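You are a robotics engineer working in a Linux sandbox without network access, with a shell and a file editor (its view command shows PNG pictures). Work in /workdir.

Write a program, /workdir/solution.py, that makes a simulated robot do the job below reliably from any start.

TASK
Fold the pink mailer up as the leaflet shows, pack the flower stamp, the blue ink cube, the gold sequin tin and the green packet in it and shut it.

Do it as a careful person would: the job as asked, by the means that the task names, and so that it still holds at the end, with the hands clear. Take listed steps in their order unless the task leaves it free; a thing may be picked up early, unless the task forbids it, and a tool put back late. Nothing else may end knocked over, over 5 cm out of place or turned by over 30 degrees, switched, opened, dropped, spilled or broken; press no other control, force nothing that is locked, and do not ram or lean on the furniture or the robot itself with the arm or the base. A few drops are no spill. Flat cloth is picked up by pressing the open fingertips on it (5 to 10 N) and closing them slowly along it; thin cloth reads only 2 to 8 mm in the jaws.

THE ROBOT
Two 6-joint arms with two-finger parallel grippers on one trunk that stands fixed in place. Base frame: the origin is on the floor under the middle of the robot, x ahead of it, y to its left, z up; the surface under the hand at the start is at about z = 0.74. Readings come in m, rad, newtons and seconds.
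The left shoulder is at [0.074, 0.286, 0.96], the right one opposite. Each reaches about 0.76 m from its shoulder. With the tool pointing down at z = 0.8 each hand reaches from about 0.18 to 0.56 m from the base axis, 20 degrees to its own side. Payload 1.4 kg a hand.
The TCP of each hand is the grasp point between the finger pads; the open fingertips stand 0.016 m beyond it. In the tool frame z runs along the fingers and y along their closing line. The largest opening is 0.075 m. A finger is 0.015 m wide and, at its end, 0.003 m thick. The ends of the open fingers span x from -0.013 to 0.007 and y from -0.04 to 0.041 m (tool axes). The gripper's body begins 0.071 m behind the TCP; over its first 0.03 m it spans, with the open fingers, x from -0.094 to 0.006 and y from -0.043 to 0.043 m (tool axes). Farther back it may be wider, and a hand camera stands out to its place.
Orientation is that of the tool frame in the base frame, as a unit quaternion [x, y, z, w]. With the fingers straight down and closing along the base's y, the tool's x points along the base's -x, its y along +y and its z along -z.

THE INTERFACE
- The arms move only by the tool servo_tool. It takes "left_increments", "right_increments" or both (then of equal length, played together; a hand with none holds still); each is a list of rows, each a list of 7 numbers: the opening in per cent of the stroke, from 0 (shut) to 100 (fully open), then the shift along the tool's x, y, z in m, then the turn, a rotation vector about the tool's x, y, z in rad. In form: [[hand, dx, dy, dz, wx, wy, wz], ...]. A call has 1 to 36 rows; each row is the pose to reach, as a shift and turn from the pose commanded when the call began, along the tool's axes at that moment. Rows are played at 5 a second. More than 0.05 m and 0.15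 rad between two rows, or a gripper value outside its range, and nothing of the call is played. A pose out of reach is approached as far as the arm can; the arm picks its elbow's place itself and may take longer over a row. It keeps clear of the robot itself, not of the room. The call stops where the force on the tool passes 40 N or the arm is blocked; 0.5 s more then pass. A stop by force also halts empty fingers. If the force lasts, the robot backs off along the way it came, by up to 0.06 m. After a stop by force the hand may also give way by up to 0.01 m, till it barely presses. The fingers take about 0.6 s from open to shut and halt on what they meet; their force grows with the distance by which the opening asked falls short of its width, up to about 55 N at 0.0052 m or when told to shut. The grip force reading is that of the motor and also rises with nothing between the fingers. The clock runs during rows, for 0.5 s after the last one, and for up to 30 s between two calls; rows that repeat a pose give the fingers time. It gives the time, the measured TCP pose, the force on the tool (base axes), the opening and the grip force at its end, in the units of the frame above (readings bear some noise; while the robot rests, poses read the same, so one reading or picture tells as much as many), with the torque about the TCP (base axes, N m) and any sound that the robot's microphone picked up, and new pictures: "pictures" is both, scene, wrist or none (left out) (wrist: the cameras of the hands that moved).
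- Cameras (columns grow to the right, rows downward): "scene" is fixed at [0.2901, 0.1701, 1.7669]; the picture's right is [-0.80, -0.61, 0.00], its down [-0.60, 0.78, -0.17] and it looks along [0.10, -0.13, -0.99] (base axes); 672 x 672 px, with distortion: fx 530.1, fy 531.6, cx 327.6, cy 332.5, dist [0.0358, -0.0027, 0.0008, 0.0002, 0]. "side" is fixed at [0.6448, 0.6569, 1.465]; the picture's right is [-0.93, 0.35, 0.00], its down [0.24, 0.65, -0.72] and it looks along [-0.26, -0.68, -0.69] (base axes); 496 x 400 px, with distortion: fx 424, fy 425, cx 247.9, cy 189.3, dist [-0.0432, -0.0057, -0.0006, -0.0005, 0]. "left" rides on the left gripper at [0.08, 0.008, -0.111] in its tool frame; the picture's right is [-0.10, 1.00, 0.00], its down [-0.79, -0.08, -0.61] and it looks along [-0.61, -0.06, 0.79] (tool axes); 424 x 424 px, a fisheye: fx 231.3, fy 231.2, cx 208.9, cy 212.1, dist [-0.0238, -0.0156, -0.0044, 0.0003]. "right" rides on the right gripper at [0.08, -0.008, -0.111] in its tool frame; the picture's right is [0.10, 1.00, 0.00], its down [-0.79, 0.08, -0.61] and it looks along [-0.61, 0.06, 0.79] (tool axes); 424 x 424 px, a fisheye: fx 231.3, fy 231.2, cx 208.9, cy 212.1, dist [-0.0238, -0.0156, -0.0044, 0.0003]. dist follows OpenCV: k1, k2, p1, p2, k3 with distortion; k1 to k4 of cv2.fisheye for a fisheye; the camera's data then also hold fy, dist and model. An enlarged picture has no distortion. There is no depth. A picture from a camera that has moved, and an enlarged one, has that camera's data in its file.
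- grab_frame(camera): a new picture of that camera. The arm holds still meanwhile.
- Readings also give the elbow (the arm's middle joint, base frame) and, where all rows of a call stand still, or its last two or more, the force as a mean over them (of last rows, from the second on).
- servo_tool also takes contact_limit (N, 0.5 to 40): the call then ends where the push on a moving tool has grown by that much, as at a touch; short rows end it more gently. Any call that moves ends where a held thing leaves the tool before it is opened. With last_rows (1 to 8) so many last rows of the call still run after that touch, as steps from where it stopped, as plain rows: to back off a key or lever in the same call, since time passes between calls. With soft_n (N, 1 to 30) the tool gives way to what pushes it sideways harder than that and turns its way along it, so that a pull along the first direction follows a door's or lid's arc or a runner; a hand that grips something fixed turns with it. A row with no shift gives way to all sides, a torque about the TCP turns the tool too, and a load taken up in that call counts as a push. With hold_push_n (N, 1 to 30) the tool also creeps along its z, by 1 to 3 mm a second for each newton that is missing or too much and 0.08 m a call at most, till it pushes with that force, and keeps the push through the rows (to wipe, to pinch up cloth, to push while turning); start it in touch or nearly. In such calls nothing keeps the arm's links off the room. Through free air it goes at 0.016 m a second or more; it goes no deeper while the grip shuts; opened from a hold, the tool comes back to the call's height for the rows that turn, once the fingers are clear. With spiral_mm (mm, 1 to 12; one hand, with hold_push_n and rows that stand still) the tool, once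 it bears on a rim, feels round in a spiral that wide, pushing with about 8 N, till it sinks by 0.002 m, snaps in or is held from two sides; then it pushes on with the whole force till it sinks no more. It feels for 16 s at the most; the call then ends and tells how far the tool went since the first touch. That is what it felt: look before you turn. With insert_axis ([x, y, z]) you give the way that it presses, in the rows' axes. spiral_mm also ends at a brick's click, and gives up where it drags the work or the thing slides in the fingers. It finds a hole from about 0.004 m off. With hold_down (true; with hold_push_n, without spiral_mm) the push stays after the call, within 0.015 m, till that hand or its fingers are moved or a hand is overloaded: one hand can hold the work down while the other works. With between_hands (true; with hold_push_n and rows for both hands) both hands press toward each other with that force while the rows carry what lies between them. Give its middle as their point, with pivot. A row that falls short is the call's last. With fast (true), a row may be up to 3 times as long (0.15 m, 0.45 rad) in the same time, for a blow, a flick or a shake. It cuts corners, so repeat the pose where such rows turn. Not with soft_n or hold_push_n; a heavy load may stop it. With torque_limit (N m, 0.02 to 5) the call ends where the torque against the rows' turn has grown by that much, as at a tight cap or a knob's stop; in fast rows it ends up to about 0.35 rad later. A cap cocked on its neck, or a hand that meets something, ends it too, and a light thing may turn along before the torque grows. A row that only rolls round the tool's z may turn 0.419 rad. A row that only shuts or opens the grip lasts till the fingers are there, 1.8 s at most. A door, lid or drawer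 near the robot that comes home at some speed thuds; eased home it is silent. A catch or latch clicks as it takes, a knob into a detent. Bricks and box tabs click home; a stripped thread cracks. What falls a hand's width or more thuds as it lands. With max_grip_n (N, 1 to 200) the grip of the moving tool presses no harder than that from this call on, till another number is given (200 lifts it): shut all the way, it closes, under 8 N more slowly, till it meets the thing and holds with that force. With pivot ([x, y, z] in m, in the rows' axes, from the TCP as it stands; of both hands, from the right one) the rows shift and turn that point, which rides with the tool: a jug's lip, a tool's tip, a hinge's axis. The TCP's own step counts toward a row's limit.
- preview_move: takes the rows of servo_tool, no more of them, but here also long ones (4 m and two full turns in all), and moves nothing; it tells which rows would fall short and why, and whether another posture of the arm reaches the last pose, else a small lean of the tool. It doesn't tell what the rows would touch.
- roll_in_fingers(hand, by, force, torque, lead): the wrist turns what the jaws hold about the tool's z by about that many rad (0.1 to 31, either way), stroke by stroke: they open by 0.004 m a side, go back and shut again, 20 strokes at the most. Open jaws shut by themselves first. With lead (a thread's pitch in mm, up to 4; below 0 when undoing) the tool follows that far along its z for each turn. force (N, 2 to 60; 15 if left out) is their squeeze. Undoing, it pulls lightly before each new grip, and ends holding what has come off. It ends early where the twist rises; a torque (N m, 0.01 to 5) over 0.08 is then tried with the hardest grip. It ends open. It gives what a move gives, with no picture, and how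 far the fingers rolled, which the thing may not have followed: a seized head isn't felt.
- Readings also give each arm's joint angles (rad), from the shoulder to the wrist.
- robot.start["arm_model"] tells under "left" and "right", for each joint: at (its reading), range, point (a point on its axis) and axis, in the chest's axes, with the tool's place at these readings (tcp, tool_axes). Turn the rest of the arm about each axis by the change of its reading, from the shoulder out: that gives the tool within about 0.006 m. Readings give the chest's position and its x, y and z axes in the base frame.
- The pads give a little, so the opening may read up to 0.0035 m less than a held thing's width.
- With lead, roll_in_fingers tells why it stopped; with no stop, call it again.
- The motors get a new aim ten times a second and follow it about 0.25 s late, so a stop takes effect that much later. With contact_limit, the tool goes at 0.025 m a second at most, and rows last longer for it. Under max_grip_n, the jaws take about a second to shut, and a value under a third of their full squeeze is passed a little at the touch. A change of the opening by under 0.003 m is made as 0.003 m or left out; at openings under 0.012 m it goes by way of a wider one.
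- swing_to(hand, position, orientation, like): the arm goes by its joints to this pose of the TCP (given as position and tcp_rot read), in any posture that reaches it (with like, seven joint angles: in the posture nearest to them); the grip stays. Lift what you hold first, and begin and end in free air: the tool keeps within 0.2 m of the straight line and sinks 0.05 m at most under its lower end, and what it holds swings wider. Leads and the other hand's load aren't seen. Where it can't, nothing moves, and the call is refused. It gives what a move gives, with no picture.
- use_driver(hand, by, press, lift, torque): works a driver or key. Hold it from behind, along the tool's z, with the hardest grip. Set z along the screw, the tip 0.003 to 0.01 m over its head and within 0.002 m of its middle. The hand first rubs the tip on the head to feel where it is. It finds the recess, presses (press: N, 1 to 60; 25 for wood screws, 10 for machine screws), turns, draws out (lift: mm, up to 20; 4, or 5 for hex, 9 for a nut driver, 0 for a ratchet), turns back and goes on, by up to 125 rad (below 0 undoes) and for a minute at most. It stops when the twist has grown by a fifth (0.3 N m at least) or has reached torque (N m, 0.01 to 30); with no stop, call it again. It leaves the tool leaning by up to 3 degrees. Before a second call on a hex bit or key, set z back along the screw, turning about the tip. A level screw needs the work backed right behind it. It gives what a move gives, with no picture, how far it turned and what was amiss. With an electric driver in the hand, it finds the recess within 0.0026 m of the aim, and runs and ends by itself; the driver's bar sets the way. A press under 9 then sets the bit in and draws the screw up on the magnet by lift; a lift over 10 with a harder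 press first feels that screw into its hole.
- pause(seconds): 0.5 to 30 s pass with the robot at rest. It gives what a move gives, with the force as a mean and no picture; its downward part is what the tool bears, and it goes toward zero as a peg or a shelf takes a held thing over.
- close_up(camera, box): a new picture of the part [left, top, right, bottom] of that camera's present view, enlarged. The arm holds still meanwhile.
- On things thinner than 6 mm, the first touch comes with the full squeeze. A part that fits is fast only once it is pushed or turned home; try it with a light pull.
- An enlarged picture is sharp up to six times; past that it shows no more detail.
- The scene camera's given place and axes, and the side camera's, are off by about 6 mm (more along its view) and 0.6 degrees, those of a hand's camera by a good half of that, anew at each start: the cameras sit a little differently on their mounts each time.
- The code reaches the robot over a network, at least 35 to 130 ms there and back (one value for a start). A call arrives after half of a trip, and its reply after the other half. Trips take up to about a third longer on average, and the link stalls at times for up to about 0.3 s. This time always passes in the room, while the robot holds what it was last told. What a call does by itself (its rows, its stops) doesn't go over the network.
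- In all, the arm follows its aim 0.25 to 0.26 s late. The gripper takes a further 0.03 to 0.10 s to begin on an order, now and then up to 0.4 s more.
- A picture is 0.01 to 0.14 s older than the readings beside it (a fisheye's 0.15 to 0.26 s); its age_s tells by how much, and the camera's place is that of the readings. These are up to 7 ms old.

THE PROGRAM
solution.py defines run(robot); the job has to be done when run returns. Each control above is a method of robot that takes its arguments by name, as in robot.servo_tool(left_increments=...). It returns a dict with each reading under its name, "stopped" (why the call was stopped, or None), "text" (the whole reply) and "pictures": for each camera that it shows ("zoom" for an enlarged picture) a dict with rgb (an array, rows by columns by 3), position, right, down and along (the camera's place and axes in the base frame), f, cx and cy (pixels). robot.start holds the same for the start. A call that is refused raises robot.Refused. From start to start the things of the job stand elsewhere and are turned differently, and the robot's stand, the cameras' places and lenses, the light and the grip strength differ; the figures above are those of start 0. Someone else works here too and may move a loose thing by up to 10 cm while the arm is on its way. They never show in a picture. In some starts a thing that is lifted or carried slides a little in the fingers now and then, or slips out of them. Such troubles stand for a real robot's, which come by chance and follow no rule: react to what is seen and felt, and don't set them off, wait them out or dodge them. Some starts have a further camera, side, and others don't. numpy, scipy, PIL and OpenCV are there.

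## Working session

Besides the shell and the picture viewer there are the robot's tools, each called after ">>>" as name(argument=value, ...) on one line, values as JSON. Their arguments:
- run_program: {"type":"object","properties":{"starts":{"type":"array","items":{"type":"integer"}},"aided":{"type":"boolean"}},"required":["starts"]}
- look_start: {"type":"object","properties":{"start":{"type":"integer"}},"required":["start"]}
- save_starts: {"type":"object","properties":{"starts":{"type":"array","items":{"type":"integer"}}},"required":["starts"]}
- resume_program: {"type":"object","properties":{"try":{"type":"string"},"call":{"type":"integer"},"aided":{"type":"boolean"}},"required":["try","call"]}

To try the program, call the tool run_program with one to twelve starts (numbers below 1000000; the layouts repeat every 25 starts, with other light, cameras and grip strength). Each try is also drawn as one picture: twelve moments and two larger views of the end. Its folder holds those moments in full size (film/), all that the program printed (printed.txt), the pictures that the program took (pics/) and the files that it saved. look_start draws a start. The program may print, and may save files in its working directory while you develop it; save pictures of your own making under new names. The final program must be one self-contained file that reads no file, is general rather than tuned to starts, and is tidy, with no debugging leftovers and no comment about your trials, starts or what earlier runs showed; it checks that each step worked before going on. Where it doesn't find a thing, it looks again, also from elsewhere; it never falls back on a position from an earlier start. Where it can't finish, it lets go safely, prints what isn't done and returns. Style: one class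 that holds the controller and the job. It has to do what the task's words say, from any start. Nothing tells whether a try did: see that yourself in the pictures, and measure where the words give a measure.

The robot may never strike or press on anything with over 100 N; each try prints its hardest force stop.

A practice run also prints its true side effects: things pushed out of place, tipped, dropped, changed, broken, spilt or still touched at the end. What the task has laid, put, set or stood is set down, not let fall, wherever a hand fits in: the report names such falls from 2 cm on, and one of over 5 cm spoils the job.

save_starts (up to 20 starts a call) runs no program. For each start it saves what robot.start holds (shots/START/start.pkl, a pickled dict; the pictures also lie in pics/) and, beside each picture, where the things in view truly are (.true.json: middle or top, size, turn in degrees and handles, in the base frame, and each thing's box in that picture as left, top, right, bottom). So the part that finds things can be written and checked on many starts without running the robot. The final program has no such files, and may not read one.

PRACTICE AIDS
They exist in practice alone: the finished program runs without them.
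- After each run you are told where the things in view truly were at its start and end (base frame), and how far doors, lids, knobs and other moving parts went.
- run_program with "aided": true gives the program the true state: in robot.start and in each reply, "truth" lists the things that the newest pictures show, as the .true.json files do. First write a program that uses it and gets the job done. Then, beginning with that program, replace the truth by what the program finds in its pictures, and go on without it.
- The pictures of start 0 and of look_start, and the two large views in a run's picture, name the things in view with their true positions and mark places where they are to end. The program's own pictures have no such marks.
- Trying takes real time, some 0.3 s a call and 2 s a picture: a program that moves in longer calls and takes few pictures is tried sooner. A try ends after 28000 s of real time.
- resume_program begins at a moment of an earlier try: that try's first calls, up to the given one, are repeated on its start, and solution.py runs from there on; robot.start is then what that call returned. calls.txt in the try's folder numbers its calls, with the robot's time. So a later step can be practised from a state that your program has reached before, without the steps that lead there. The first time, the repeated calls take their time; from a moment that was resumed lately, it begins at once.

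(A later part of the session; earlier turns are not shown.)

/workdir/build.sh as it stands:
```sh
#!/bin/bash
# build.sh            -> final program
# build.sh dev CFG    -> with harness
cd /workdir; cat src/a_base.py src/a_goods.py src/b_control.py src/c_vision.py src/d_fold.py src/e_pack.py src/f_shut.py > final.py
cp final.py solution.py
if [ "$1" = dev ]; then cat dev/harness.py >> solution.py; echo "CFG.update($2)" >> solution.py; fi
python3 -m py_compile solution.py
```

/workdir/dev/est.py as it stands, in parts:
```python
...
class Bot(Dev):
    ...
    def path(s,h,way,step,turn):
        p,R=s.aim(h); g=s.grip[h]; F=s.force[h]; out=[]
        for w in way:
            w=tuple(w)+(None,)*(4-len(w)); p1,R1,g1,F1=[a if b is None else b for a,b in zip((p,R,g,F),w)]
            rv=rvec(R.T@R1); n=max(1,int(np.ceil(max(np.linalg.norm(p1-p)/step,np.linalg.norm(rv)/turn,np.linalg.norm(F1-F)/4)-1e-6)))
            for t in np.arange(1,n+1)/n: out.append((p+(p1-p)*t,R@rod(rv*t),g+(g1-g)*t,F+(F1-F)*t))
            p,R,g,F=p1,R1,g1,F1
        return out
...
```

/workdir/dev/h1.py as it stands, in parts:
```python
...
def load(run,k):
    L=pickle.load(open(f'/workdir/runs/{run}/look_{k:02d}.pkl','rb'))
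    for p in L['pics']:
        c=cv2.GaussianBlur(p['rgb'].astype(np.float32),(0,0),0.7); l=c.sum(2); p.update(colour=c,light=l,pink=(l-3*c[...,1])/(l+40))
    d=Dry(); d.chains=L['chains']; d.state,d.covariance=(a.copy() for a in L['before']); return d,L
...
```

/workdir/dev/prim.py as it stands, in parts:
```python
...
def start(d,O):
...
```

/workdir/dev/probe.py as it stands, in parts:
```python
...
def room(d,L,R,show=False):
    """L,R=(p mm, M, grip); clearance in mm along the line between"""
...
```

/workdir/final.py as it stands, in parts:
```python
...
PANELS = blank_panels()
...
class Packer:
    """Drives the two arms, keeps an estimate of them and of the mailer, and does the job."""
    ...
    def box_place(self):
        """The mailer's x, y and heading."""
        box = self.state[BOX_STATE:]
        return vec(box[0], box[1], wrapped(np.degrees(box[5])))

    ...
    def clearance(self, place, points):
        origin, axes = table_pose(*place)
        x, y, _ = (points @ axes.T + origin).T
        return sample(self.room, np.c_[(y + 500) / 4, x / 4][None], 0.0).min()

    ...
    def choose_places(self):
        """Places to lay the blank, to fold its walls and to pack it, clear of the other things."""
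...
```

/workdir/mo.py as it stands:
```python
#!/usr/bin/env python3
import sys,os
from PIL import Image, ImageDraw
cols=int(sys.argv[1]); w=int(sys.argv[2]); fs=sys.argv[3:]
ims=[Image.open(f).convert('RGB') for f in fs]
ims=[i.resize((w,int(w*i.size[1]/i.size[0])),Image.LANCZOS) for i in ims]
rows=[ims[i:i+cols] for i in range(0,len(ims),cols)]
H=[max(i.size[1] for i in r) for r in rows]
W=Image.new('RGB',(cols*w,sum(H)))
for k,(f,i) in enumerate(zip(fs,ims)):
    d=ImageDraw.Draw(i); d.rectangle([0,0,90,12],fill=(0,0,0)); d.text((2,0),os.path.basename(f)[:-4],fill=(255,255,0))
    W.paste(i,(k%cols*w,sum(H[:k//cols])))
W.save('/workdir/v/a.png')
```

View /workdir/v/a.png

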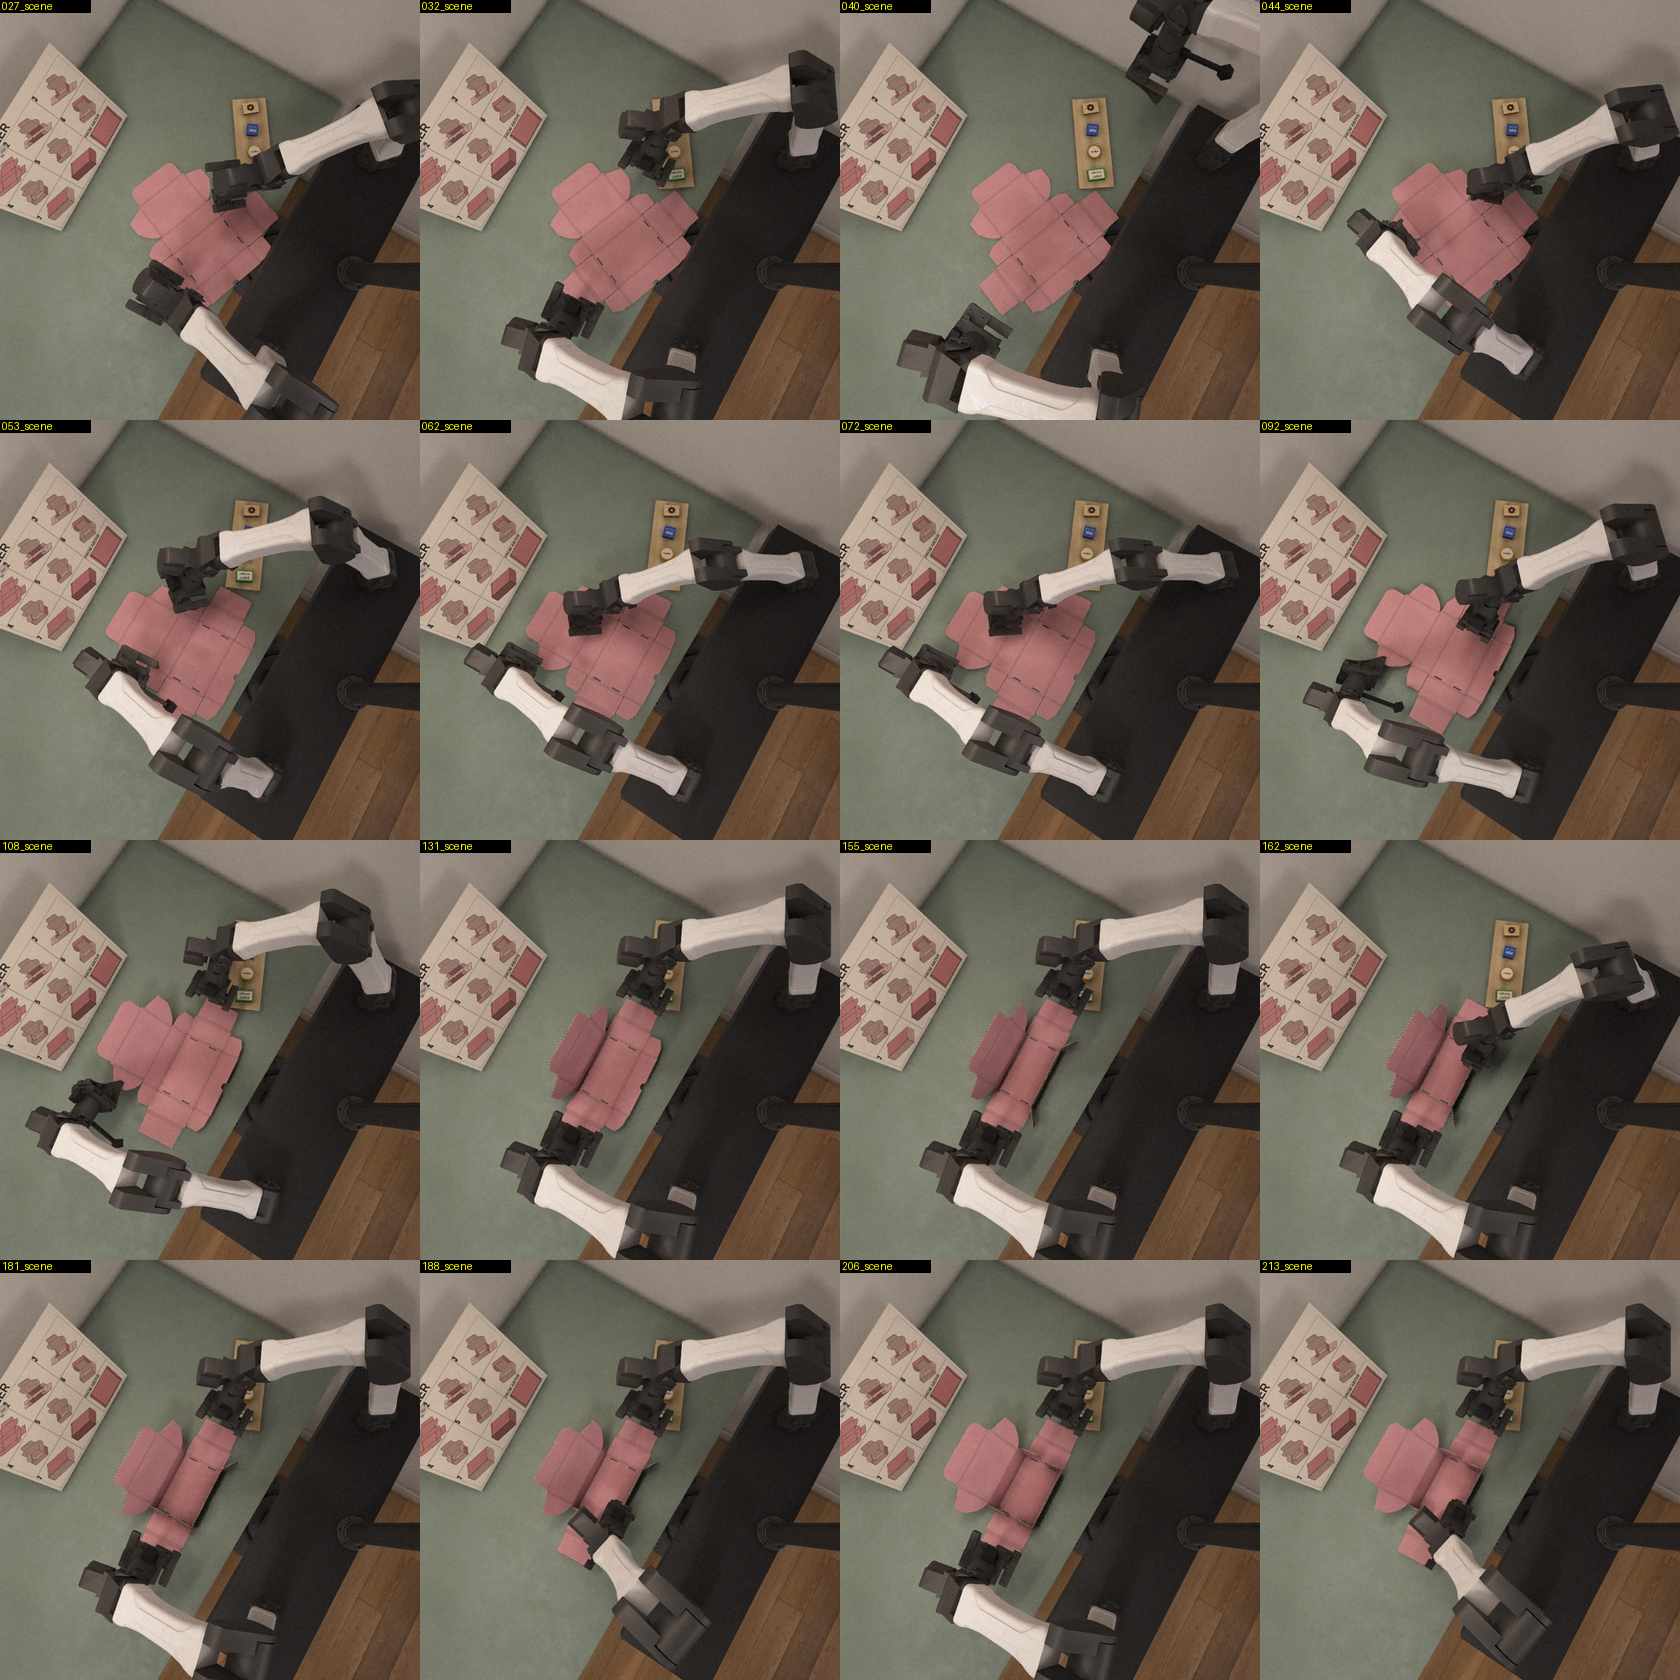

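```bash
cd /workdir && sed -n 1,14p runs/121_start3000/log.txt | cut -c1-220; sed -n 164,208p runs/121_start3000/log.txt | cut -c1-200; python3 - <<'E'
import pickle,numpy as np,cv2,sys
sys.path.insert(0,'/workdir')
d=pickle.load(open('runs/121_start3000/state_1.pkl','rb'))
r=d['room']; print(d['places'])
im=np.clip(128+r*3,0,255).astype(np.uint8); im[r<=0]=0
cv2.imwrite('v/room.png',cv2.resize(im[::-1,::-1],None,fx=2,fy=2))
E
python3 mo.py 4 480 v/room.png runs/121_start3000/pics/006_scene.png runs/121_start3000/pics/213_scene.png runs/121_start3000/pics/256_scene.png
```

```text
== 0 finding the blank @0 t=0.0 real=0
#1 t=2.3 survey l tip=[299.9 402.3 239.8] err=[-0.   2.3 -0.1] rot=0.4 F=[ 1.5  1.  -0.2] gap=75.0 G=0 q=[-20   6  93  79  90 -19]
#1 t=2.3 survey r tip=[ 279.5 -328.7  240.4] err=[-0.5  1.3  0.4] rot=0.5 F=[-1.2  0.  -0.1] gap=75.0 G=0 q=[ -6  -1 102  79  90  -6]
#6 t=8.4 survey l tip=[  8.3 184.8 111.1] err=[-0.7  1.6  1.1] rot=0.3 F=[ 0.7 -0.7  0.7] gap=75.0 G=0 q=[-10  14 114  42  79  -5]
#6 t=8.4 survey r tip=[ 120.2 -135.8  111.5] err=[-1.1  2.   1.5] rot=0.1 F=[-0.3 -1.4 -0.1] gap=75.0 G=0 q=[38 36 81 52 80 -2]
#13 t=12.9 survey l tip=[ -3.1 185.7 109.7] err=[-0.1  0.4 -0.3] rot=0.2 F=[-0.4  0.5 -0.1] gap=75.0 G=0 q=[  0  -9 148   6  86 -49]
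#13 t=12.9 survey r tip=[ 108.6 -136.   109.6] err=[-0.  -0.1 -0.4] rot=0.2 F=[-0.   0.1  0. ] gap=75.0 G=0 q=[ 42  15 122  11  82 -51]
#18 t=19.0 survey l tip=[ -4.1 185.3 109.9] err=[-0.4  0.7 -0.1] rot=0.4 F=[ 1.   0.8 -0.7] gap=75.0 G=0 q=[-27  15 127  31  58  47]
#18 t=19.0 survey r tip=[ 109.1 -137.3  109.3] err=[ 1.1 -0.9 -0.7] rot=0.3 F=[ 0.6 -0.2 -0.3] gap=75.0 G=0 q=[23 34 98 40 56 54]
#23 t=24.0 survey l tip=[ -3.8 184.8 109.2] err=[-1.   0.1 -0.8] rot=0.2 F=[-0.9 -0.6  0.1] gap=75.0 G=0 q=[  4  -1 137  17 105   4]
#23 t=24.0 survey r tip=[ 108.  -135.1  109.3] err=[-0.8  1.3 -0.7] rot=0.3 F=[-0.6 -0.5  0.1] gap=75.0 G=0 q=[ 45  21 110  23 100   2]
   {'fold': [410.0, 120.0, 10.0], 'flat': [365.0, 120.0, 8.0], 'pack': [405.0, 60.0, 8.0]} [311.7 148.9 -19.3] None
== 1 fetching far goods @27 t=25.4 real=57
#28 t=29.0 rest l tip=[-26.5 200.1 130.6] err=[ 0.4 -0.7  0.6] rot=0.3 F=[1.3 0.  0.4] gap=75.0 G=0 q=[ -17   14  112   64   63 -102]
== 7 the right wall @183 t=306.5 real=747
#184 t=310.9 hold_front l tip=[-58.6  55.3  33.2] err=[1.3 0.3 1.2] rot=0.2 F=[-0.1 -0.2  1.4] gap=40.0 G=0 q=[ 12  18 135  18  59 -69]
#185 t=313.9 pinch l tip=[-60.5  54.9  32.2] err=[ 1.  -0.1  0.2] rot=0.2 F=[ 0.3 -0.2  0.2] gap=2.4 G=29 q=[ 12  18 136  17  59 -68]
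#186 t=314.8 hold_front l tip=[-61.1  54.5  31.6] err=[ 0.4 -0.5 -0.4] rot=0.2 F=[0.4 2.4 7.8] gap=2.4 G=29 q=[ 12  18 136  17  59 -68]
  look12 #190 share=0.81 box=[393.7 128.2   4.5]  back=70
     all front=92 back=70 lid=-21 LFE=99 LBE=97 RFE=94 RBE=92 6.9s
#191 t=320.9 right_back r tip=[ 104.9 -166.7   43.8] err=[-2.5  1.3  0.5] rot=0.6 F=[ 0.1 -0.5  0.9] gap=0.0 G=41 q=[10 66 80 -3 26 43]
#192 t=322.7 right_back r tip=[106.4 -82.9  43.4] err=[-1.1  0.1  0.2] rot=0.1 F=[-1.6 -0.8  1.1] gap=0.0 G=41 q=[ 19  69  76 -14  33  57]
#193 t=324.8 right_back r tip=[ 60.1 -84.5  40.4] err=[-0.2 -1.5 -1.2] rot=0.4 F=[ 4.5 -2.6  0.6] gap=0.0 G=41 q=[ 21  62  94 -26  35  58]
#194 t=326.4 right_back r tip=[  85.5 -168.3   43.5] err=[ 0.8 -0.3 -0.6] rot=0.2 F=[ 1.4  0.9 -1.1] gap=0.0 G=41 q=[10 62 88 -8 27 44]
#195 t=329.0 roll_side r tip=[  -9.5 -248.2   13.5] err=[-1.5  1.8  1.5] rot=0.2 F=[-1.1  0.8  0.2] gap=0.0 G=41 q=[  7  42 111  14  49  17]
#196 t=330.5 roll_side l tip=[-60.4  60.5  36.9] err=[ 1.1  1.3 -0.1] rot=0.5 F=[-1.7  0.   0.7] gap=2.4 G=28 q=[  8  18 137  17  52 -73]
#197 t=331.8 roll_side r tip=[  -9.2 -214.    10.1] err=[-1.2  0.   1.1] rot=0.4 F=[-0.8  0.3 -0.6] gap=0.0 G=41 q=[ 12  43 111   9  50  23]
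#198 t=333.6 roll_side l tip=[-62.5  55.5  31.5] err=[-1.   0.5 -0.5] rot=0.1 F=[ 1.   1.6 10.1] gap=2.4 G=28 q=[ 13  18 136  17  59 -68]
#199 t=339.8 roll_side r tip=[ -6.  -78.3  87. ] err=[2.  6.1 5.6] rot=1.6 F=[-2.5 -1.   2.3] gap=60.2 G=0 q=[ 40  32 103  15  86  45]
#200 t=343.0 roll_side r tip=[ -5.5 -81.7  30.6] err=[2.5 2.6 4. ] rot=1.2 F=[-0.4 -0.9  2.4] gap=33.4 G=1 q=[ 46  45  88  29 103  44]
#201 t=344.2 squeeze_side r tip=[ -3.7 -88.5  25.6] err=[4.3 7.3 3.6] rot=2.4 F=[0.3 0.3 2.5] gap=28.6 G=1 q=[ 46  46  88  29 104  43]
#202 t=346.3 squeeze_side r tip=[ -9.1 -97.1  37.1] err=[-1.1 -3.3 -2.9] rot=0.8 F=[-0.2 -0.9 -4.2] gap=8.5 G=55 q=[ 46  45  86  35 106  43]
#203 t=347.7 draw_down r tip=[ -9.6 -97.1  35.8] err=[-1.6 -3.3 -1.4] rot=0.8 F=[-0.2 -1.3 -1.7] gap=9.0 G=17 q=[ 46  45  86  35 106  43]
#204 t=348.6 draw_down r tip=[ -9.5 -97.   35.2] err=[-1.5 -3.2  1.1] rot=0.7 F=[-0.2 -0.5  1.2] gap=9.0 G=17 q=[ 46  45  87  34 106  43]
#205 t=349.6 draw_down r tip=[ -8.7 -95.6  32.5] err=[-0.7 -1.8  1.3] rot=0.4 F=[-0.3  0.1  1.2] gap=9.0 G=18 q=[ 46  46  87  34 105  43]
#206 t=350.6 draw_down r tip=[ -7.9 -96.1  30.4] err=[ 0.1 -2.3  2.3] rot=0.4 F=[ 0.1 -0.   3.5] gap=9.0 G=17 q=[ 46  46  87  33 105  43]
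#207 t=351.5 draw_down r tip=[ -8.2 -95.4  29.2] err=[-0.2 -1.6  4.1] rot=0.4 F=[-0.3 -1.6  7.3] gap=9.0 G=18 q=[ 46  46  87  33 105  43]
#208 t=352.5 draw_down r tip=[ -8.4 -95.3  28.1] err=[-0.4 -1.5  5.9] rot=0.5 F=[-1.5 -1.5 11.7] gap=9.0 G=18 q=[ 46  46  87  33 106  43]
#209 t=353.4 draw_down r tip=[ -8.  -96.1  27.6] err=[ 0.  -2.3  8.5] rot=0.6 F=[-3.  -2.  14.9] gap=9.0 G=18 q=[ 46  46  87  33 106  43]
   heard 210 click, click
#210 t=354.9 draw_down r tip=[ -7.  -96.2  26.5] err=[ 1.  -2.3 10.4] rot=1.0 F=[-4.5 -2.1 18. ] gap=9.2 G=16 q=[ 46  46  87  32 106  43]
#211 t=355.8 draw_down r tip=[ -7.6 -96.3  27.8] err=[ 0.4 -2.5  1.3] rot=0.9 F=[-1.6 -1.7 -0.1] gap=9.2 G=16 q=[ 46  46  87  33 106  43]
#212 t=357.0 draw_down r tip=[ -7.  -97.3  21.3] err=[ 1.  -1.   1.2] rot=0.5 F=[-0.2  1.2  1. ] gap=30.2 G=0 q=[ 46  47  88  31 105  43]
#213 t=358.4 draw_down r tip=[ -8.4 -96.3  98.4] err=[-0.4 -0.1 -1.6] rot=0.3 F=[-0.6 -0.1 -0.8] gap=30.2 G=0 q=[ 46  39  81  45 105  43]
#214 t=362.1 press_top r tip=[ -2.7 -93.6  77.5] err=[ 1.3 -0.4  1.5] rot=0.5 F=[ 0.2 -0.7  0.3] gap=0.0 G=38 q=[ 48  60  49  72  92 -43]
#215 t=363.1 press_top r tip=[ -3.6 -93.9  69.7] err=[ 0.4 -0.6  1.6] rot=0.4 F=[2.3 1.8 4. ] gap=0.0 G=39 q=[ 48  60  50  70  92 -43]
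#216 t=364.0 press_top r tip=[ -3.3 -94.7  69. ] err=[ 0.7 -1.5  4. ] rot=0.6 F=[1.2 1.  7. ] gap=0.0 G=40 q=[ 48  60  51  70  93 -43]
#217 t=365.0 press_top r tip=[ -2.8 -95.8  68.6] err=[ 1.2 -2.6  6.6] rot=1.0 F=[ 0.8  2.6 11.2] gap=0.0 G=39 q=[ 48  60  51  70  93 -43]
#218 t=365.9 press_top r tip=[ -2.9 -95.1  67.4] err=[ 1.1 -1.8  8.4] rot=1.1 F=[ 1.   2.5 12.7] gap=0.0 G=39 q=[ 48  60  51  70  93 -43]
#219 t=366.9 press_top r tip=[ -3.1 -95.5  66.6] err=[ 0.9 -2.3 10.6] rot=1.1 F=[-0.3  2.9 15.9] gap=0.0 G=39 q=[ 48  60  52  69  93 -43]
#220 t=367.9 press_top r tip=[ -2.8 -95.7  66.1] err=[ 1.2 -2.4 13.1] rot=1.3 F=[-0.4  3.2 19. ] gap=0.0 G=39 q=[ 48  60  52  69  93 -43]
#221 t=368.8 press_top r tip=[ -2.9 -95.5  65.5] err=[ 1.1 -2.2 15.5] rot=1.5 F=[-2.1  3.  22.4] gap=0.0 G=39 q=[ 48  60  52  69  94 -43]
#222 t=369.8 press_top r tip=[ -5.8 -94.2  99.1] err=[-1.8 -0.9 -0.9] rot=0.6 F=[-0.  -0.5 -0.7] gap=0.0 G=39 q=[ 48  59  46  76  93 -43]
#223 t=371.1 rest r tip=[ -10.  -198.3  131. ] err=[-1.7  1.8  1. ] rot=0.4 F=[ 0.6  1.  -0.2] gap=74.8 G=0 q=[ 26  27  94  51  62 -62]
#224 t=372.9 release l tip=[-62.2  53.2  32.8] err=[-0.7 -1.8  0.8] rot=0.6 F=[-0.3  0.5 -0.3] gap=32.2 G=0 q=[ 13  18 136  17  59 -68]
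#225 t=374.2 withdraw l tip=[-62.4  95.8  88.2] err=[-0.9  0.7 -1.1] rot=0.4 F=[ 0.3 -0.7 -0.7] gap=32.2 G=0 q=[  4   8 131  37  58 -77]
#226 t=375.6 rest l tip=[-12.1 198.2 130.8] err=[-0.4 -1.7  0.8] rot=0.4 F=[-1.7  0.3  0.7] gap=75.0 G=0 q=[-13  16 109  62  63 -97]
  look13 #230 share=0.80 box=[392.  125.1   4.4]  
     all front=92 back=89 lid=-22 LFE=100 LBE=97 RFE=90 RBE=90 RO=90 RT=90 RI=90 4.3s
{'fold': array([410., 120.,  10.]), 'flat': array([365., 120.,   8.]), 'pack': array([405.,  60.,   8.])}
```

View /workdir/v/a.png

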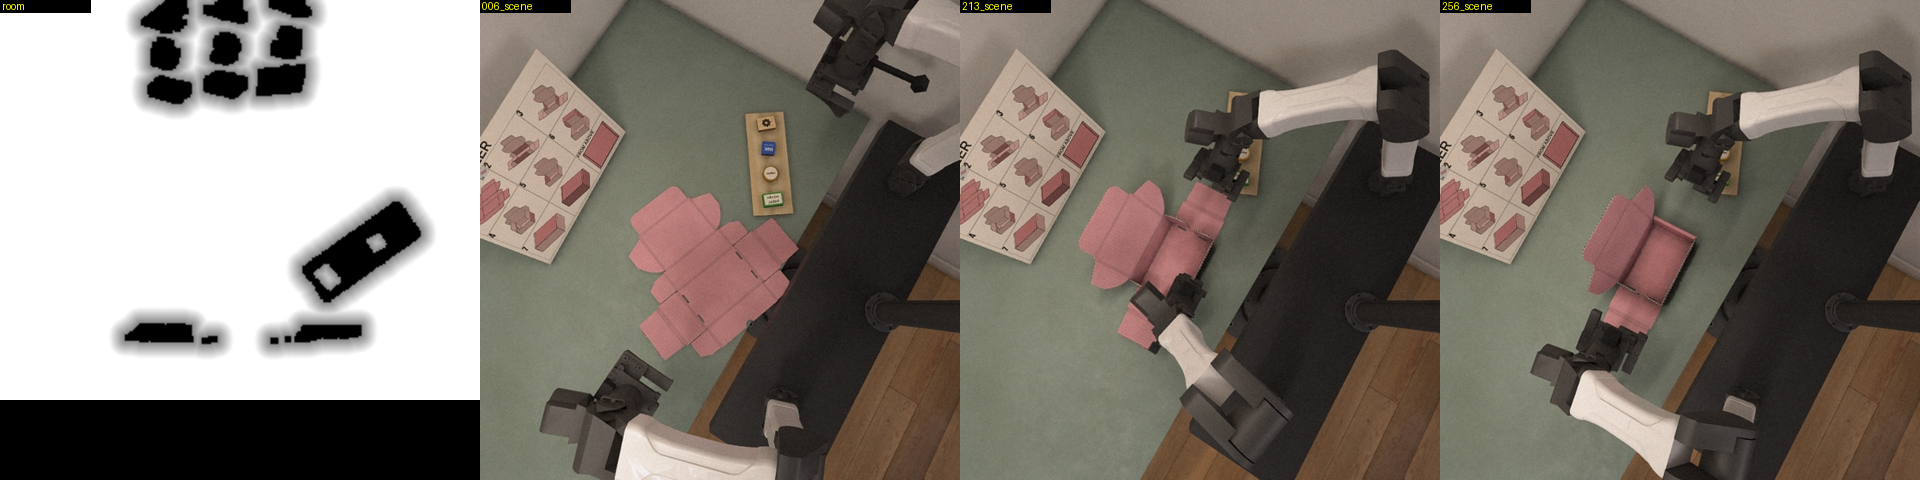

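```bash
cd /workdir && python3 mo.py 4 480 $(ls runs/121_start3000/pics/*scene.png | sed -n '22,29p'); sed -n 209,284p runs/121_start3000/log.txt | cut -c1-180 | grep -v "draw_down\|press_top"
```

```text
== 8 the left wall @230 t=377.0 real=909
#231 t=381.7 hold_side r tip=[ -8.3 -93.3  30.2] err=[-0.3  1.5  0.2] rot=0.2 F=[ 0.2 -0.2  1.1] gap=31.8 G=0 q=[ 46  45  88  32 105  43]
#232 t=384.3 pinch r tip=[ -8.2 -94.1  28.9] err=[-0.2  0.7 -1.1] rot=0.2 F=[ 0.4 -0.2  1.2] gap=8.9 G=35 q=[ 46  45  88  32 105  43]
#233 t=385.2 hold_side r tip=[ -8.9 -94.8  27.9] err=[-0.9  0.  -2.1] rot=0.1 F=[1.2 1.2 8.5] gap=8.9 G=35 q=[ 46  45  89  32 105  43]
  look14 #237 share=0.76 box=[391.5 123.4   4.7]  back=89
     all front=91 back=89 lid=-22 LFE=98 LBE=90 RFE=90 RBE=90 RO=91 RT=90 RI=90 6.5s
#238 t=391.6 roll_side l tip=[ -8.5 248.9  13.2] err=[-0.5 -1.1  1.2] rot=0.3 F=[ 0.1 -0.2  0.2] gap=0.0 G=42 q=[-31  45 105  43  51 -25]
#239 t=392.8 roll_side r tip=[ -8.9 -99.7  29.6] err=[-0.9 -1.2 -0.6] rot=0.3 F=[1.4 1.5 0.1] gap=8.9 G=34 q=[43 41 97 23 99 42]
#240 t=394.1 roll_side l tip=[ -8.  214.5   8.5] err=[-0.   0.5 -0.5] rot=0.4 F=[ 0.1  0.3 -0.8] gap=0.0 G=41 q=[-26  43 110  36  50 -19]
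#241 t=396.0 roll_side r tip=[ -9.4 -96.8  28.1] err=[-1.4 -2.  -1.9] rot=0.3 F=[-2.8 -1.1  6.7] gap=8.9 G=34 q=[ 46  45  89  32 105  42]
#242 t=402.1 roll_side l tip=[-5.9 81.2 84.5] err=[ 2.1 -3.2  3. ] rot=1.4 F=[-0.7  0.8  2.7] gap=60.7 G=1 q=[  6   9 136   8  76  22]
#243 t=404.9 roll_side l tip=[-4.3 79.4 29.1] err=[ 3.7 -4.9  2.6] rot=1.5 F=[-1.4  0.   3.2] gap=33.4 G=1 q=[ 18  19 133   4  98  24]
#244 t=406.1 squeeze_side l tip=[-3.9 87.2 25. ] err=[ 4.1 -8.6  3. ] rot=2.4 F=[-1.  -0.8  1.3] gap=28.6 G=1 q=[ 18  20 133   5 100  23]
#245 t=408.2 squeeze_side l tip=[-7.3 96.4 38.1] err=[ 0.7  2.6 -1.9] rot=0.6 F=[ 1.9 -1.4 -5. ] gap=8.6 G=56 q=[ 18  18 132  10 102  23]
   heard 251 click, click
#263 t=430.2 rest l tip=[-10.7 201.  128.4] err=[ 0.5  1.1 -1.6] rot=0.4 F=[-1.2 -0.5  0.4] gap=74.8 G=0 q=[-12  15 111  61  63 -96]
#264 t=431.9 release r tip=[ -9.4 -94.7  29.6] err=[-1.4  0.1 -0.4] rot=0.2 F=[ 0.9  0.5 -0.4] gap=31.9 G=0 q=[ 46  45  89  31 105  43]
#265 t=433.3 withdraw r tip=[-37.1 -94.8  93.1] err=[-0.6  0.  -0.8] rot=0.4 F=[ 1.4  0.5 -1.2] gap=31.9 G=0 q=[ 48  34  91  41 106  45]
#266 t=436.2 rest r tip=[ -10.3 -200.   130.1] err=[-1.5  0.1  0.1] rot=0.4 F=[-1.  -0.5 -0.3] gap=74.9 G=0 q=[ 25  26  95  51  62 -63]
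  look15 #270 share=0.81 box=[389.6 126.2   4.9]  
     all front=92 back=90 lid=-21 LFE=90 LBE=90 LO=89 LT=90 LI=90 RFE=90 RBE=90 RO=89 RT=90 RI=90 4.2s
== 9 bringing the box near @270 t=437.6 real=1029
#271 t=439.1 rest l tip=[ -8.9 200.5 128.7] err=[ 1.5  0.5 -1.3] rot=0.3 F=[ 0.5 -0.5 -0.9] gap=74.8 G=0 q=[-13  15 111  61  63 -97]
#271 t=439.1 rest r tip=[  -9.6 -200.9  130.3] err=[-0.  -0.8  0.3] rot=0.5 F=[-0.1 -0.9  1.2] gap=74.9 G=0 q=[ 25  26  95  51  62 -63]
  look16 #275 share=0.85 box=[390.1 126.5   4.8]  lid=-21
     all front=91 back=90 lid=-21 LFE=90 LBE=90 LO=89 LT=90 LI=90 RFE=90 RBE=90 RO=89 RT=90 RI=90 5.3s
#276 t=445.7 hold_side r tip=[-10.5 -95.6  28.9] err=[-2.5 -0.8 -1.1] rot=0.1 F=[-0.8 -1.7  0.1] gap=32.3 G=0 q=[ 46  45  89  32 105  43]
#277 t=448.4 pinch r tip=[ -9.5 -94.7  29.5] err=[-1.5  0.1 -0.5] rot=0.2 F=[-0.1  0.1  0.1] gap=8.9 G=36 q=[ 46  45  89  32 105  43]
#278 t=449.3 hold_side r tip=[-10.8 -94.9  28.1] err=[-2.8 -0.1 -1.9] rot=0.2 F=[0.9 0.4 6.6] gap=8.9 G=36 q=[ 46  45  89  32 105  43]
#279 t=450.1 bring_near r tip=[ -9.1 -95.7  29.7] err=[-1.1 -0.9 -0.3] rot=0.2 F=[-1.8 -1.4 -0.5] gap=8.8 G=36 q=[ 46  45  88  32 105  43]
#280 t=452.7 slide r tip=[   6.  -164.3   29.7] err=[-0.3 -1.7 -0.3] rot=0.4 F=[-0.   0.6 -0.2] gap=8.9 G=36 q=[ 37  39 100  24 102  31]
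#281 t=454.2 release r tip=[ -8.1 -95.8  29.7] err=[-0.1 -1.  -0.3] rot=0.2 F=[-0.1  0.3  0.7] gap=31.9 G=0 q=[ 37  39 100  24 102  31]
#282 t=455.6 withdraw r tip=[-36.  -93.   92.1] err=[ 0.6  1.8 -1.8] rot=0.2 F=[ 1.1  0.6 -0.5] gap=31.9 G=0 q=[ 40  28 102  33 102  33]
#283 t=458.4 rest l tip=[  0.5 200.6 129.8] err=[ 0.1  0.4 -0.2] rot=0.5 F=[-0.9  0.2  0.3] gap=74.8 G=0 q=[ -1  15 111  55  63 -83]
#283 t=458.4 rest r tip=[ -21.1 -198.7  130.2] err=[-0.6  0.5  0.2] rot=0.3 F=[-0.9 -0.6 -0.7] gap=74.8 G=0 q=[ 15  26  95  56  60 -74]
  look17 #287 share=0.85 box=[405.1  58.9   8.2]  lid=-21
     all front=92 back=90 lid=-21 LFE=90 LBE=90 LO=91 LT=90 LI=90 RFE=90 RBE=90 RO=90 RT=90 RI=90 4.7s
== 10 packing the flower stamp @287 t=459.8 real=1062
#288 t=461.4 rest l tip=[  0.8 202.1 129.1] err=[-0.5  0.7 -0.9] rot=0.5 F=[0.1 0.4 0.4] gap=74.8 G=0 q=[ -1  15 111  55  63 -83]
#288 t=461.4 rest r tip=[ -21.4 -197.4  130.9] err=[-0.4  0.6  0.9] rot=0.4 F=[-1.7  0.   0.1] gap=74.8 G=0 q=[ 15  26  95  56  60 -74]
  look18 #292 share=0.85 box=[404.3  58.7   8.2]  lid=-21
     all front=92 back=90 lid=-21 LFE=90 LBE=90 LO=91 LT=90 LI=90 RFE=90 RBE=90 RO=90 RT=90 RI=90 4.8s
#293 t=464.4 rest l tip=[  1.8 202.  129.4] err=[ 0.4  0.5 -0.6] rot=0.5 F=[ 0.2  0.6 -0.7] gap=74.8 G=0 q=[ -1  15 111  55  63 -83]
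#293 t=464.4 rest r tip=[ -20.9 -197.4  130.9] err=[0.1 0.4 1. ] rot=0.4 F=[-0.1  0.5 -0.1] gap=74.8 G=0 q=[ 15  26  95  56  60 -74]
   see flower stamp #295 scene none (1) None
   see flower stamp #295 scene none (18) None
   see flower stamp #296 right none (1) None
   see flower stamp #296 right none (18) None
   see flower stamp #297 left none (1) None
   see flower stamp #297 left none (18) None
#298 t=470.0 rest l tip=[  1.  202.1 128.8] err=[-0.4  0.6 -1.2] rot=0.5 F=[-1.5  0.  -0.6] gap=74.8 G=0 q=[ -1  15 111  55  63 -83]
#298 t=470.0 rest r tip=[ -20.9 -197.4  130.9] err=[0.1 0.4 1. ] rot=0.4 F=[ 0.3 -0.3 -0.8] gap=74.8 G=0 q=[ 15  26  95  56  60 -74]
#299 t=473.4 find l tip=[-53.  351.3 238.7] err=[ 1.5 -1.4 -1.3] rot=0.3 F=[ 0.2  0.7 -0.6] gap=74.8 G=0 q=[-17   8  92  81  93 -15]
#299 t=473.4 find r tip=[-179.3 -365.9  240.7] err=[-0.8  1.   0.7] rot=0.4 F=[ 0.5 -0.5  0.3] gap=74.8 G=0 q=[-6  1 99 83 90 -3]
   see flower stamp #301 scene 0.78 [ 460. -356.  749.] 30 h=17  0.3s
#302 t=478.3 rest l tip=[  0.8 202.8 130.5] err=[-0.6  1.2  0.5] rot=0.5 F=[-1.2 -0.2 -0.1] gap=74.8 G=0 q=[ -1  14 111  55  63 -83]
#302 t=478.3 rest r tip=[ -23.8 -198.4  129. ] err=[-2.8 -0.6 -1. ] rot=0.5 F=[-0.1 -0.6 -0.1] gap=74.8 G=0 q=[ 16  26  96  56  61 -74]
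#303 t=481.9 approach r tip=[  -5.4 -416.8  116.8] err=[-1.3  1.6  1.4] rot=0.5 F=[ 0.3 -0.1 -0.1] gap=68.8 G=0 q=[-16  17 116  21  63 -36]
   see flower stamp #305 right 0.77 [ 460. -362.  749.] 25 h=17  0.3s
```

View /workdir/v/a.png

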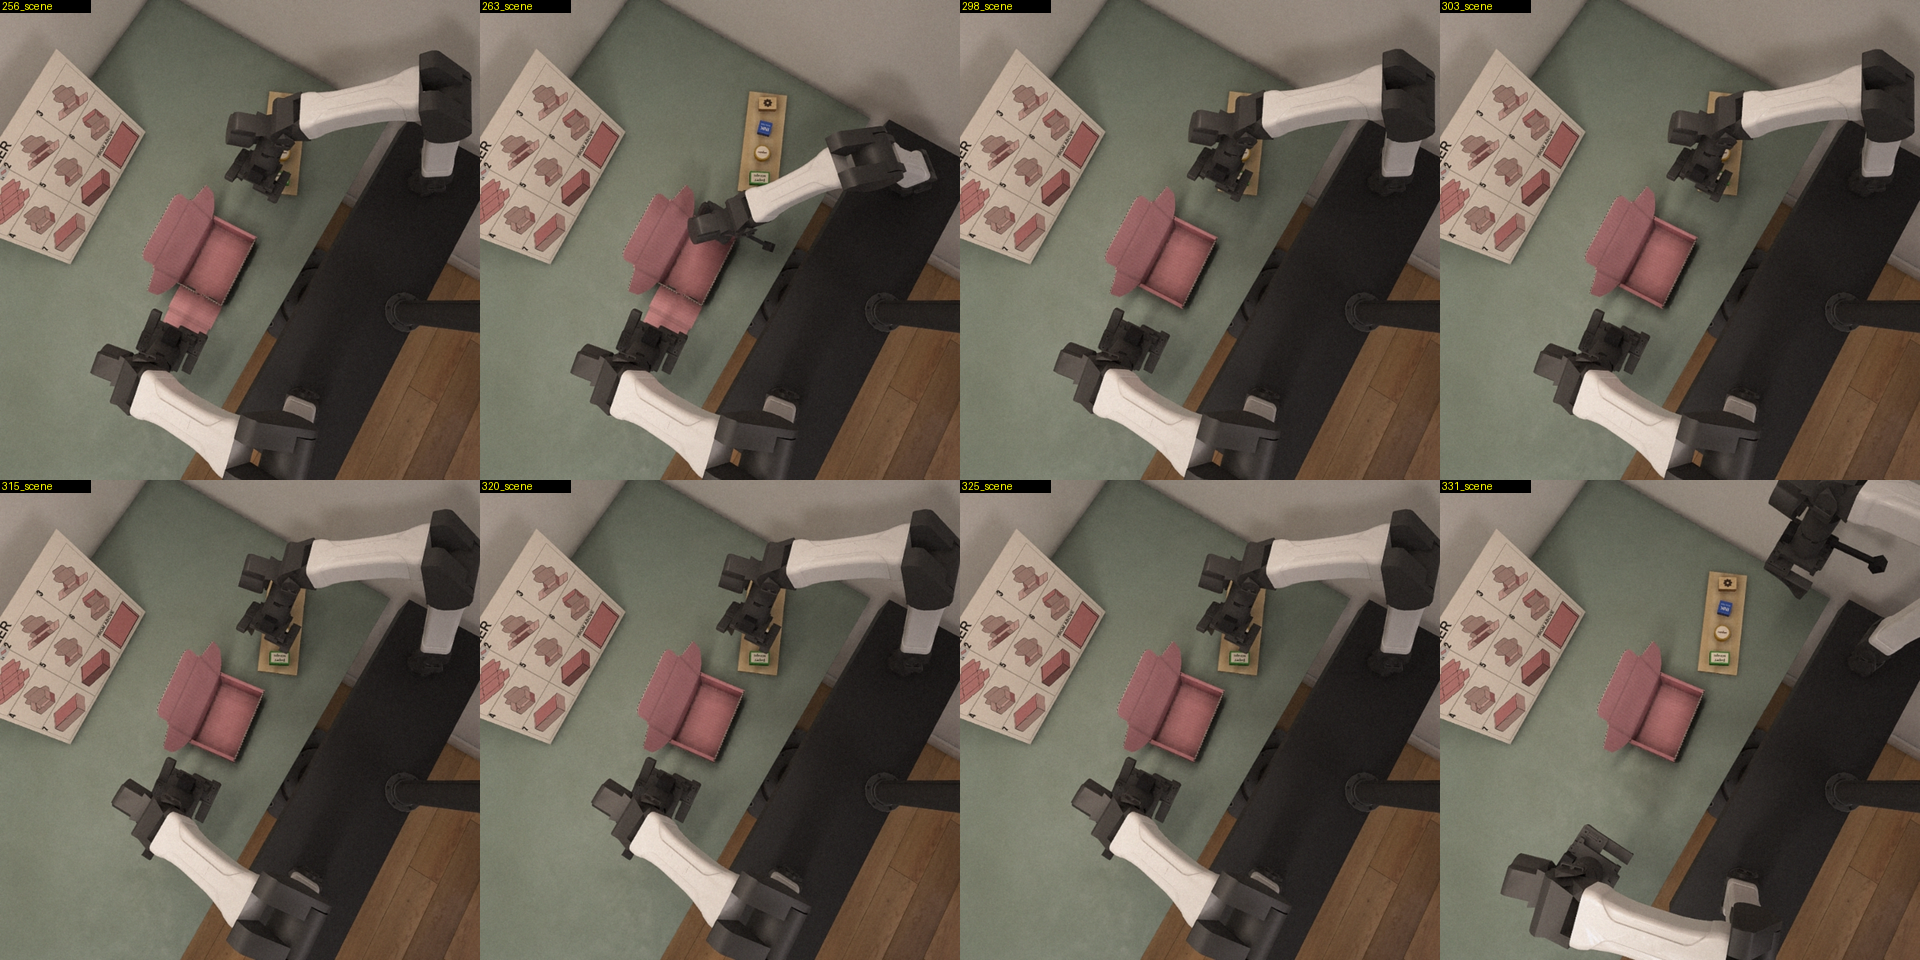

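```bash
cd /workdir && ./build.sh && cat > dev/places.py <<'E'
import sys,glob,pickle,re,os
sys.path.insert(0,'/workdir')
import importlib, final as F, numpy as np
from final import *
np.set_printoptions(precision=0,suppress=True)
sys.modules.setdefault('solution',F)
seen={}
for f in sorted(glob.glob('/workdir/runs/1[0-9][0-9]_start*/state_1.pkl')):
    st=int(re.search(r'start(\d+)',f).group(1))
    if st>=1000: seen.setdefault(st%25,[]).append(f)
rim=np.vstack([p.rim for p in PANELS.values()])
for k in sorted(seen):
  for f in seen[k][-2:]:
    d=pickle.load(open(f,'rb'))
    s=Packer.__new__(Packer); s.__dict__.update(d)
    old=dict(s.places); start=s.box_place()
    s.choose_places(); new=s.places
    def prof(pl):
        sides=np.vstack([PANELS[n].rim for n in PANELS if n.endswith(('inner','back_ear','outer','front_ear'))])
        sides=sides[sides[:,1]<0]
        a=[s.clearance(start+t*(pl['flat']-start),sides) for t in (0,.2,.4,.6,.8,1)]
        b=[s.clearance(pl['flat']+t*(pl['fold']-pl['flat']),sides) for t in (.33,.67,1)]
        return np.array(a),np.array(b)
    print(k,f.split('/')[-2],start,'old',old['flat'],old['fold'],*prof(old), *(('| new',new['flat'],new['fold'],*prof(new)) if any((old[n]!=new[n]).any() for n in old) else ()))
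E
python3 dev/places.py
```

```text
0 113_start1000 [316. 148. -19.] old [355. 190.   8.] [410. 130.  10.] [10. -9. -9.  8. 13. 20.] [ 8. 13. 19.]
0 121_start3000 [312. 149. -19.] old [365. 120.   8.] [410. 120.  10.] [ -3. -14. -14. -14. -13. -14.] [-10.   6.  13.]
1 113_start1001 [319. 142. -17.] old [345. 140.   4.] [410. 120.   7.] [87. 89. 90. 88. 89. 92.] [ 97. 103. 107.]
1 121_start3001 [319. 138. -17.] old [355. 130.  12.] [410. 120.   7.] [ 87.  90.  86.  86.  92. 104.] [106. 109. 112.]
2 113_start1002 [359. 149. -19.] old [365. 160.   8.] [410. 160.   7.] [44. 53. 57. 63. 58. 55.] [49. 42. 34.]
2 121_start3002 [357. 157. -19.] old [365. 180.   8.] [410. 180.   7.] [29. 37. 46. 56. 56. 55.] [49. 40. 34.]
3 113_start1003 [417. 224. -28.] old [365. 170.  12.] [410. 170.   7.] [  2. -22. -21. -22.  -7. -10.] [ 3. 15. 27.]
3 121_start3003 [428. 231. -27.] old [375. 190.   4.] [410. 190.   7.] [-13.  -4. -16. -16. -14. -14.] [-13.  -5.  10.]
4 113_start1004 [409. 220. -12.] old [335. 190.   4.] [410. 190.   7.] [ 43.  31.  20.  11.  -0. -12.] [19. 41. 44.]
4 118_start2004 [406. 218. -12.] old [365. 180.   8.] [410. 180.   7.] [48. 59. 49. 43. 36. 33.] [38. 39. 42.]
5 113_start1005 [327. 194.  -9.] old [325. 140.   4.] [400. 190.   7.] [26. 28. 33. 38. 43. 40.] [22. 24. 39.]
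5 121_start3005 [322. 197.  -9.] old [365. 190.   4.] [400. 190.  10.] [43. 62. 65. 56. 43. 36.] [33. 32. 34.]
6 113_start1006 [411.  55.  22.] old [375. 120.   4.] [410. 120.   7.] [40. 34. 32. 31. 37. 28.] [42. 54. 60.]
6 121_start3006 [413.  57.  22.] old [375. 120.   4.] [410. 120.   7.] [37. 28. 19. 16. 20.  9.] [21. 34. 43.]
7 118_start2007 [342.  85.   9.] old [365. 120.   4.] [410. 120.   7.] [48. 49. 50. 52. 55. 58.] [75. 84. 82.]
8 113_start1008 [392. 200.  17.] old [365. 170.   8.] [410. 170.  10.] [70. 64. 58. 53. 49. 45.] [42. 39. 39.]
9 113_start1009 [368. 172.  -1.] old [365. 120.   8.] [410. 120.   7.] [57. 62. 69. 68. 69. 70.] [82. 75. 67.]
9 121_start3009 [364. 176.  -1.] old [365. 120.   8.] [410. 120.   7.] [79. 76. 75. 77. 78. 79.] [71. 63. 55.]
10 113_start1010 [414. 227.  23.] old [365. 120.   8.] [410. 120.   7.] [76. 64. 43. 27. 35. 26.] [40. 28. 15.]
11 118_start2011 [336. 158.  14.] old [345. 120.  12.] [400. 190.   7.] [42. 38. 33. 29. 25. 21.] [48. 76. 78.]
12 118_start2012 [443.  43.   1.] old [365. 120.   8.] [410. 120.   7.] [44. 57. 53. 40. 27. 17.] [31. 46. 60.]
13 118_start2013 [277. 149.  37.] old [345. 120.  20.] [405. 120.   7.] [93. 95. 84. 75. 67. 59.] [57. 57. 57.]
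14 118_start2014 [345. 230.  17.] old [345. 120.  20.] [410. 120.   7.] [74. 85. 82. 77. 62. 41.] [40. 41. 43.]
15 118_start2015 [348. 146.  16.] old [355. 120.  20.] [410. 120.   7.] [14. 17. 20. 23. 26. 30.] [38. 47. 57.]
16 118_start2016 [307.  77.  37.] old [335. 180.  12.] [410. 180.  10.] [24. 24. 22. 27. 36. 48.] [65. 50. 29.]
17 118_start2017 [414.  46. -10.] old [375. 120.   4.] [410. 120.   7.] [11. 13. 16. 21. 28. 36.] [44. 53. 64.]
18 118_start2018 [407.  89. -13.] old [365. 190.   4.] [405. 180.   7.] [ 4.  5.  9. 11. 17. 24.] [34. 42. 34.]
18 121_start3018 [406.  93. -13.] old [375. 190.   4.] [405. 180.   7.] [ 7.  7. 16. 28. 35. 40.] [46. 40. 31.]
19 118_start2019 [381. 204.  21.] old [365. 170.   8.] [410. 170.   7.] [58. 50. 42. 33. 26. 18.] [32. 46. 47.]
20 118_start2020 [396. 185.  27.] old [365. 130.  12.] [410. 120.   7.] [95. 79. 68. 56. 42. 21.] [25. 29. 34.]
21 121_start3021 [278. 221.  32.] old [355. 150.  20.] [405. 140.   7.] [93. 79. 65. 52. 38. 25.] [21. 17. 15.]
22 121_start3022 [279. 156.  34.] old [335. 150.  16.] [410. 140.   7.] [98. 93. 90. 86. 82. 76.] [67. 59. 51.]
23 121_start3023 [337. 214.   3.] old [365. 120.   8.] [410. 120.   7.] [74. 80. 88. 94. 89. 73.] [71. 68. 66.]
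24 113_start1024 [318. 188.  28.] old [365. 120.   8.] [410. 120.   7.] [64. 63. 63. 64. 64. 65.] [57. 49. 40.]
24 121_start3024 [320. 187.  28.] old [365. 120.   8.] [410. 120.   7.] [57. 56. 56. 56. 57. 58.] [61. 54. 45.]
```

```bash
cd /workdir && python3 mo.py 4 480 $(ls runs/121_start3003/pics/*scene.png | sed -n '2p;8,14p')
```

```text
(no output)
```

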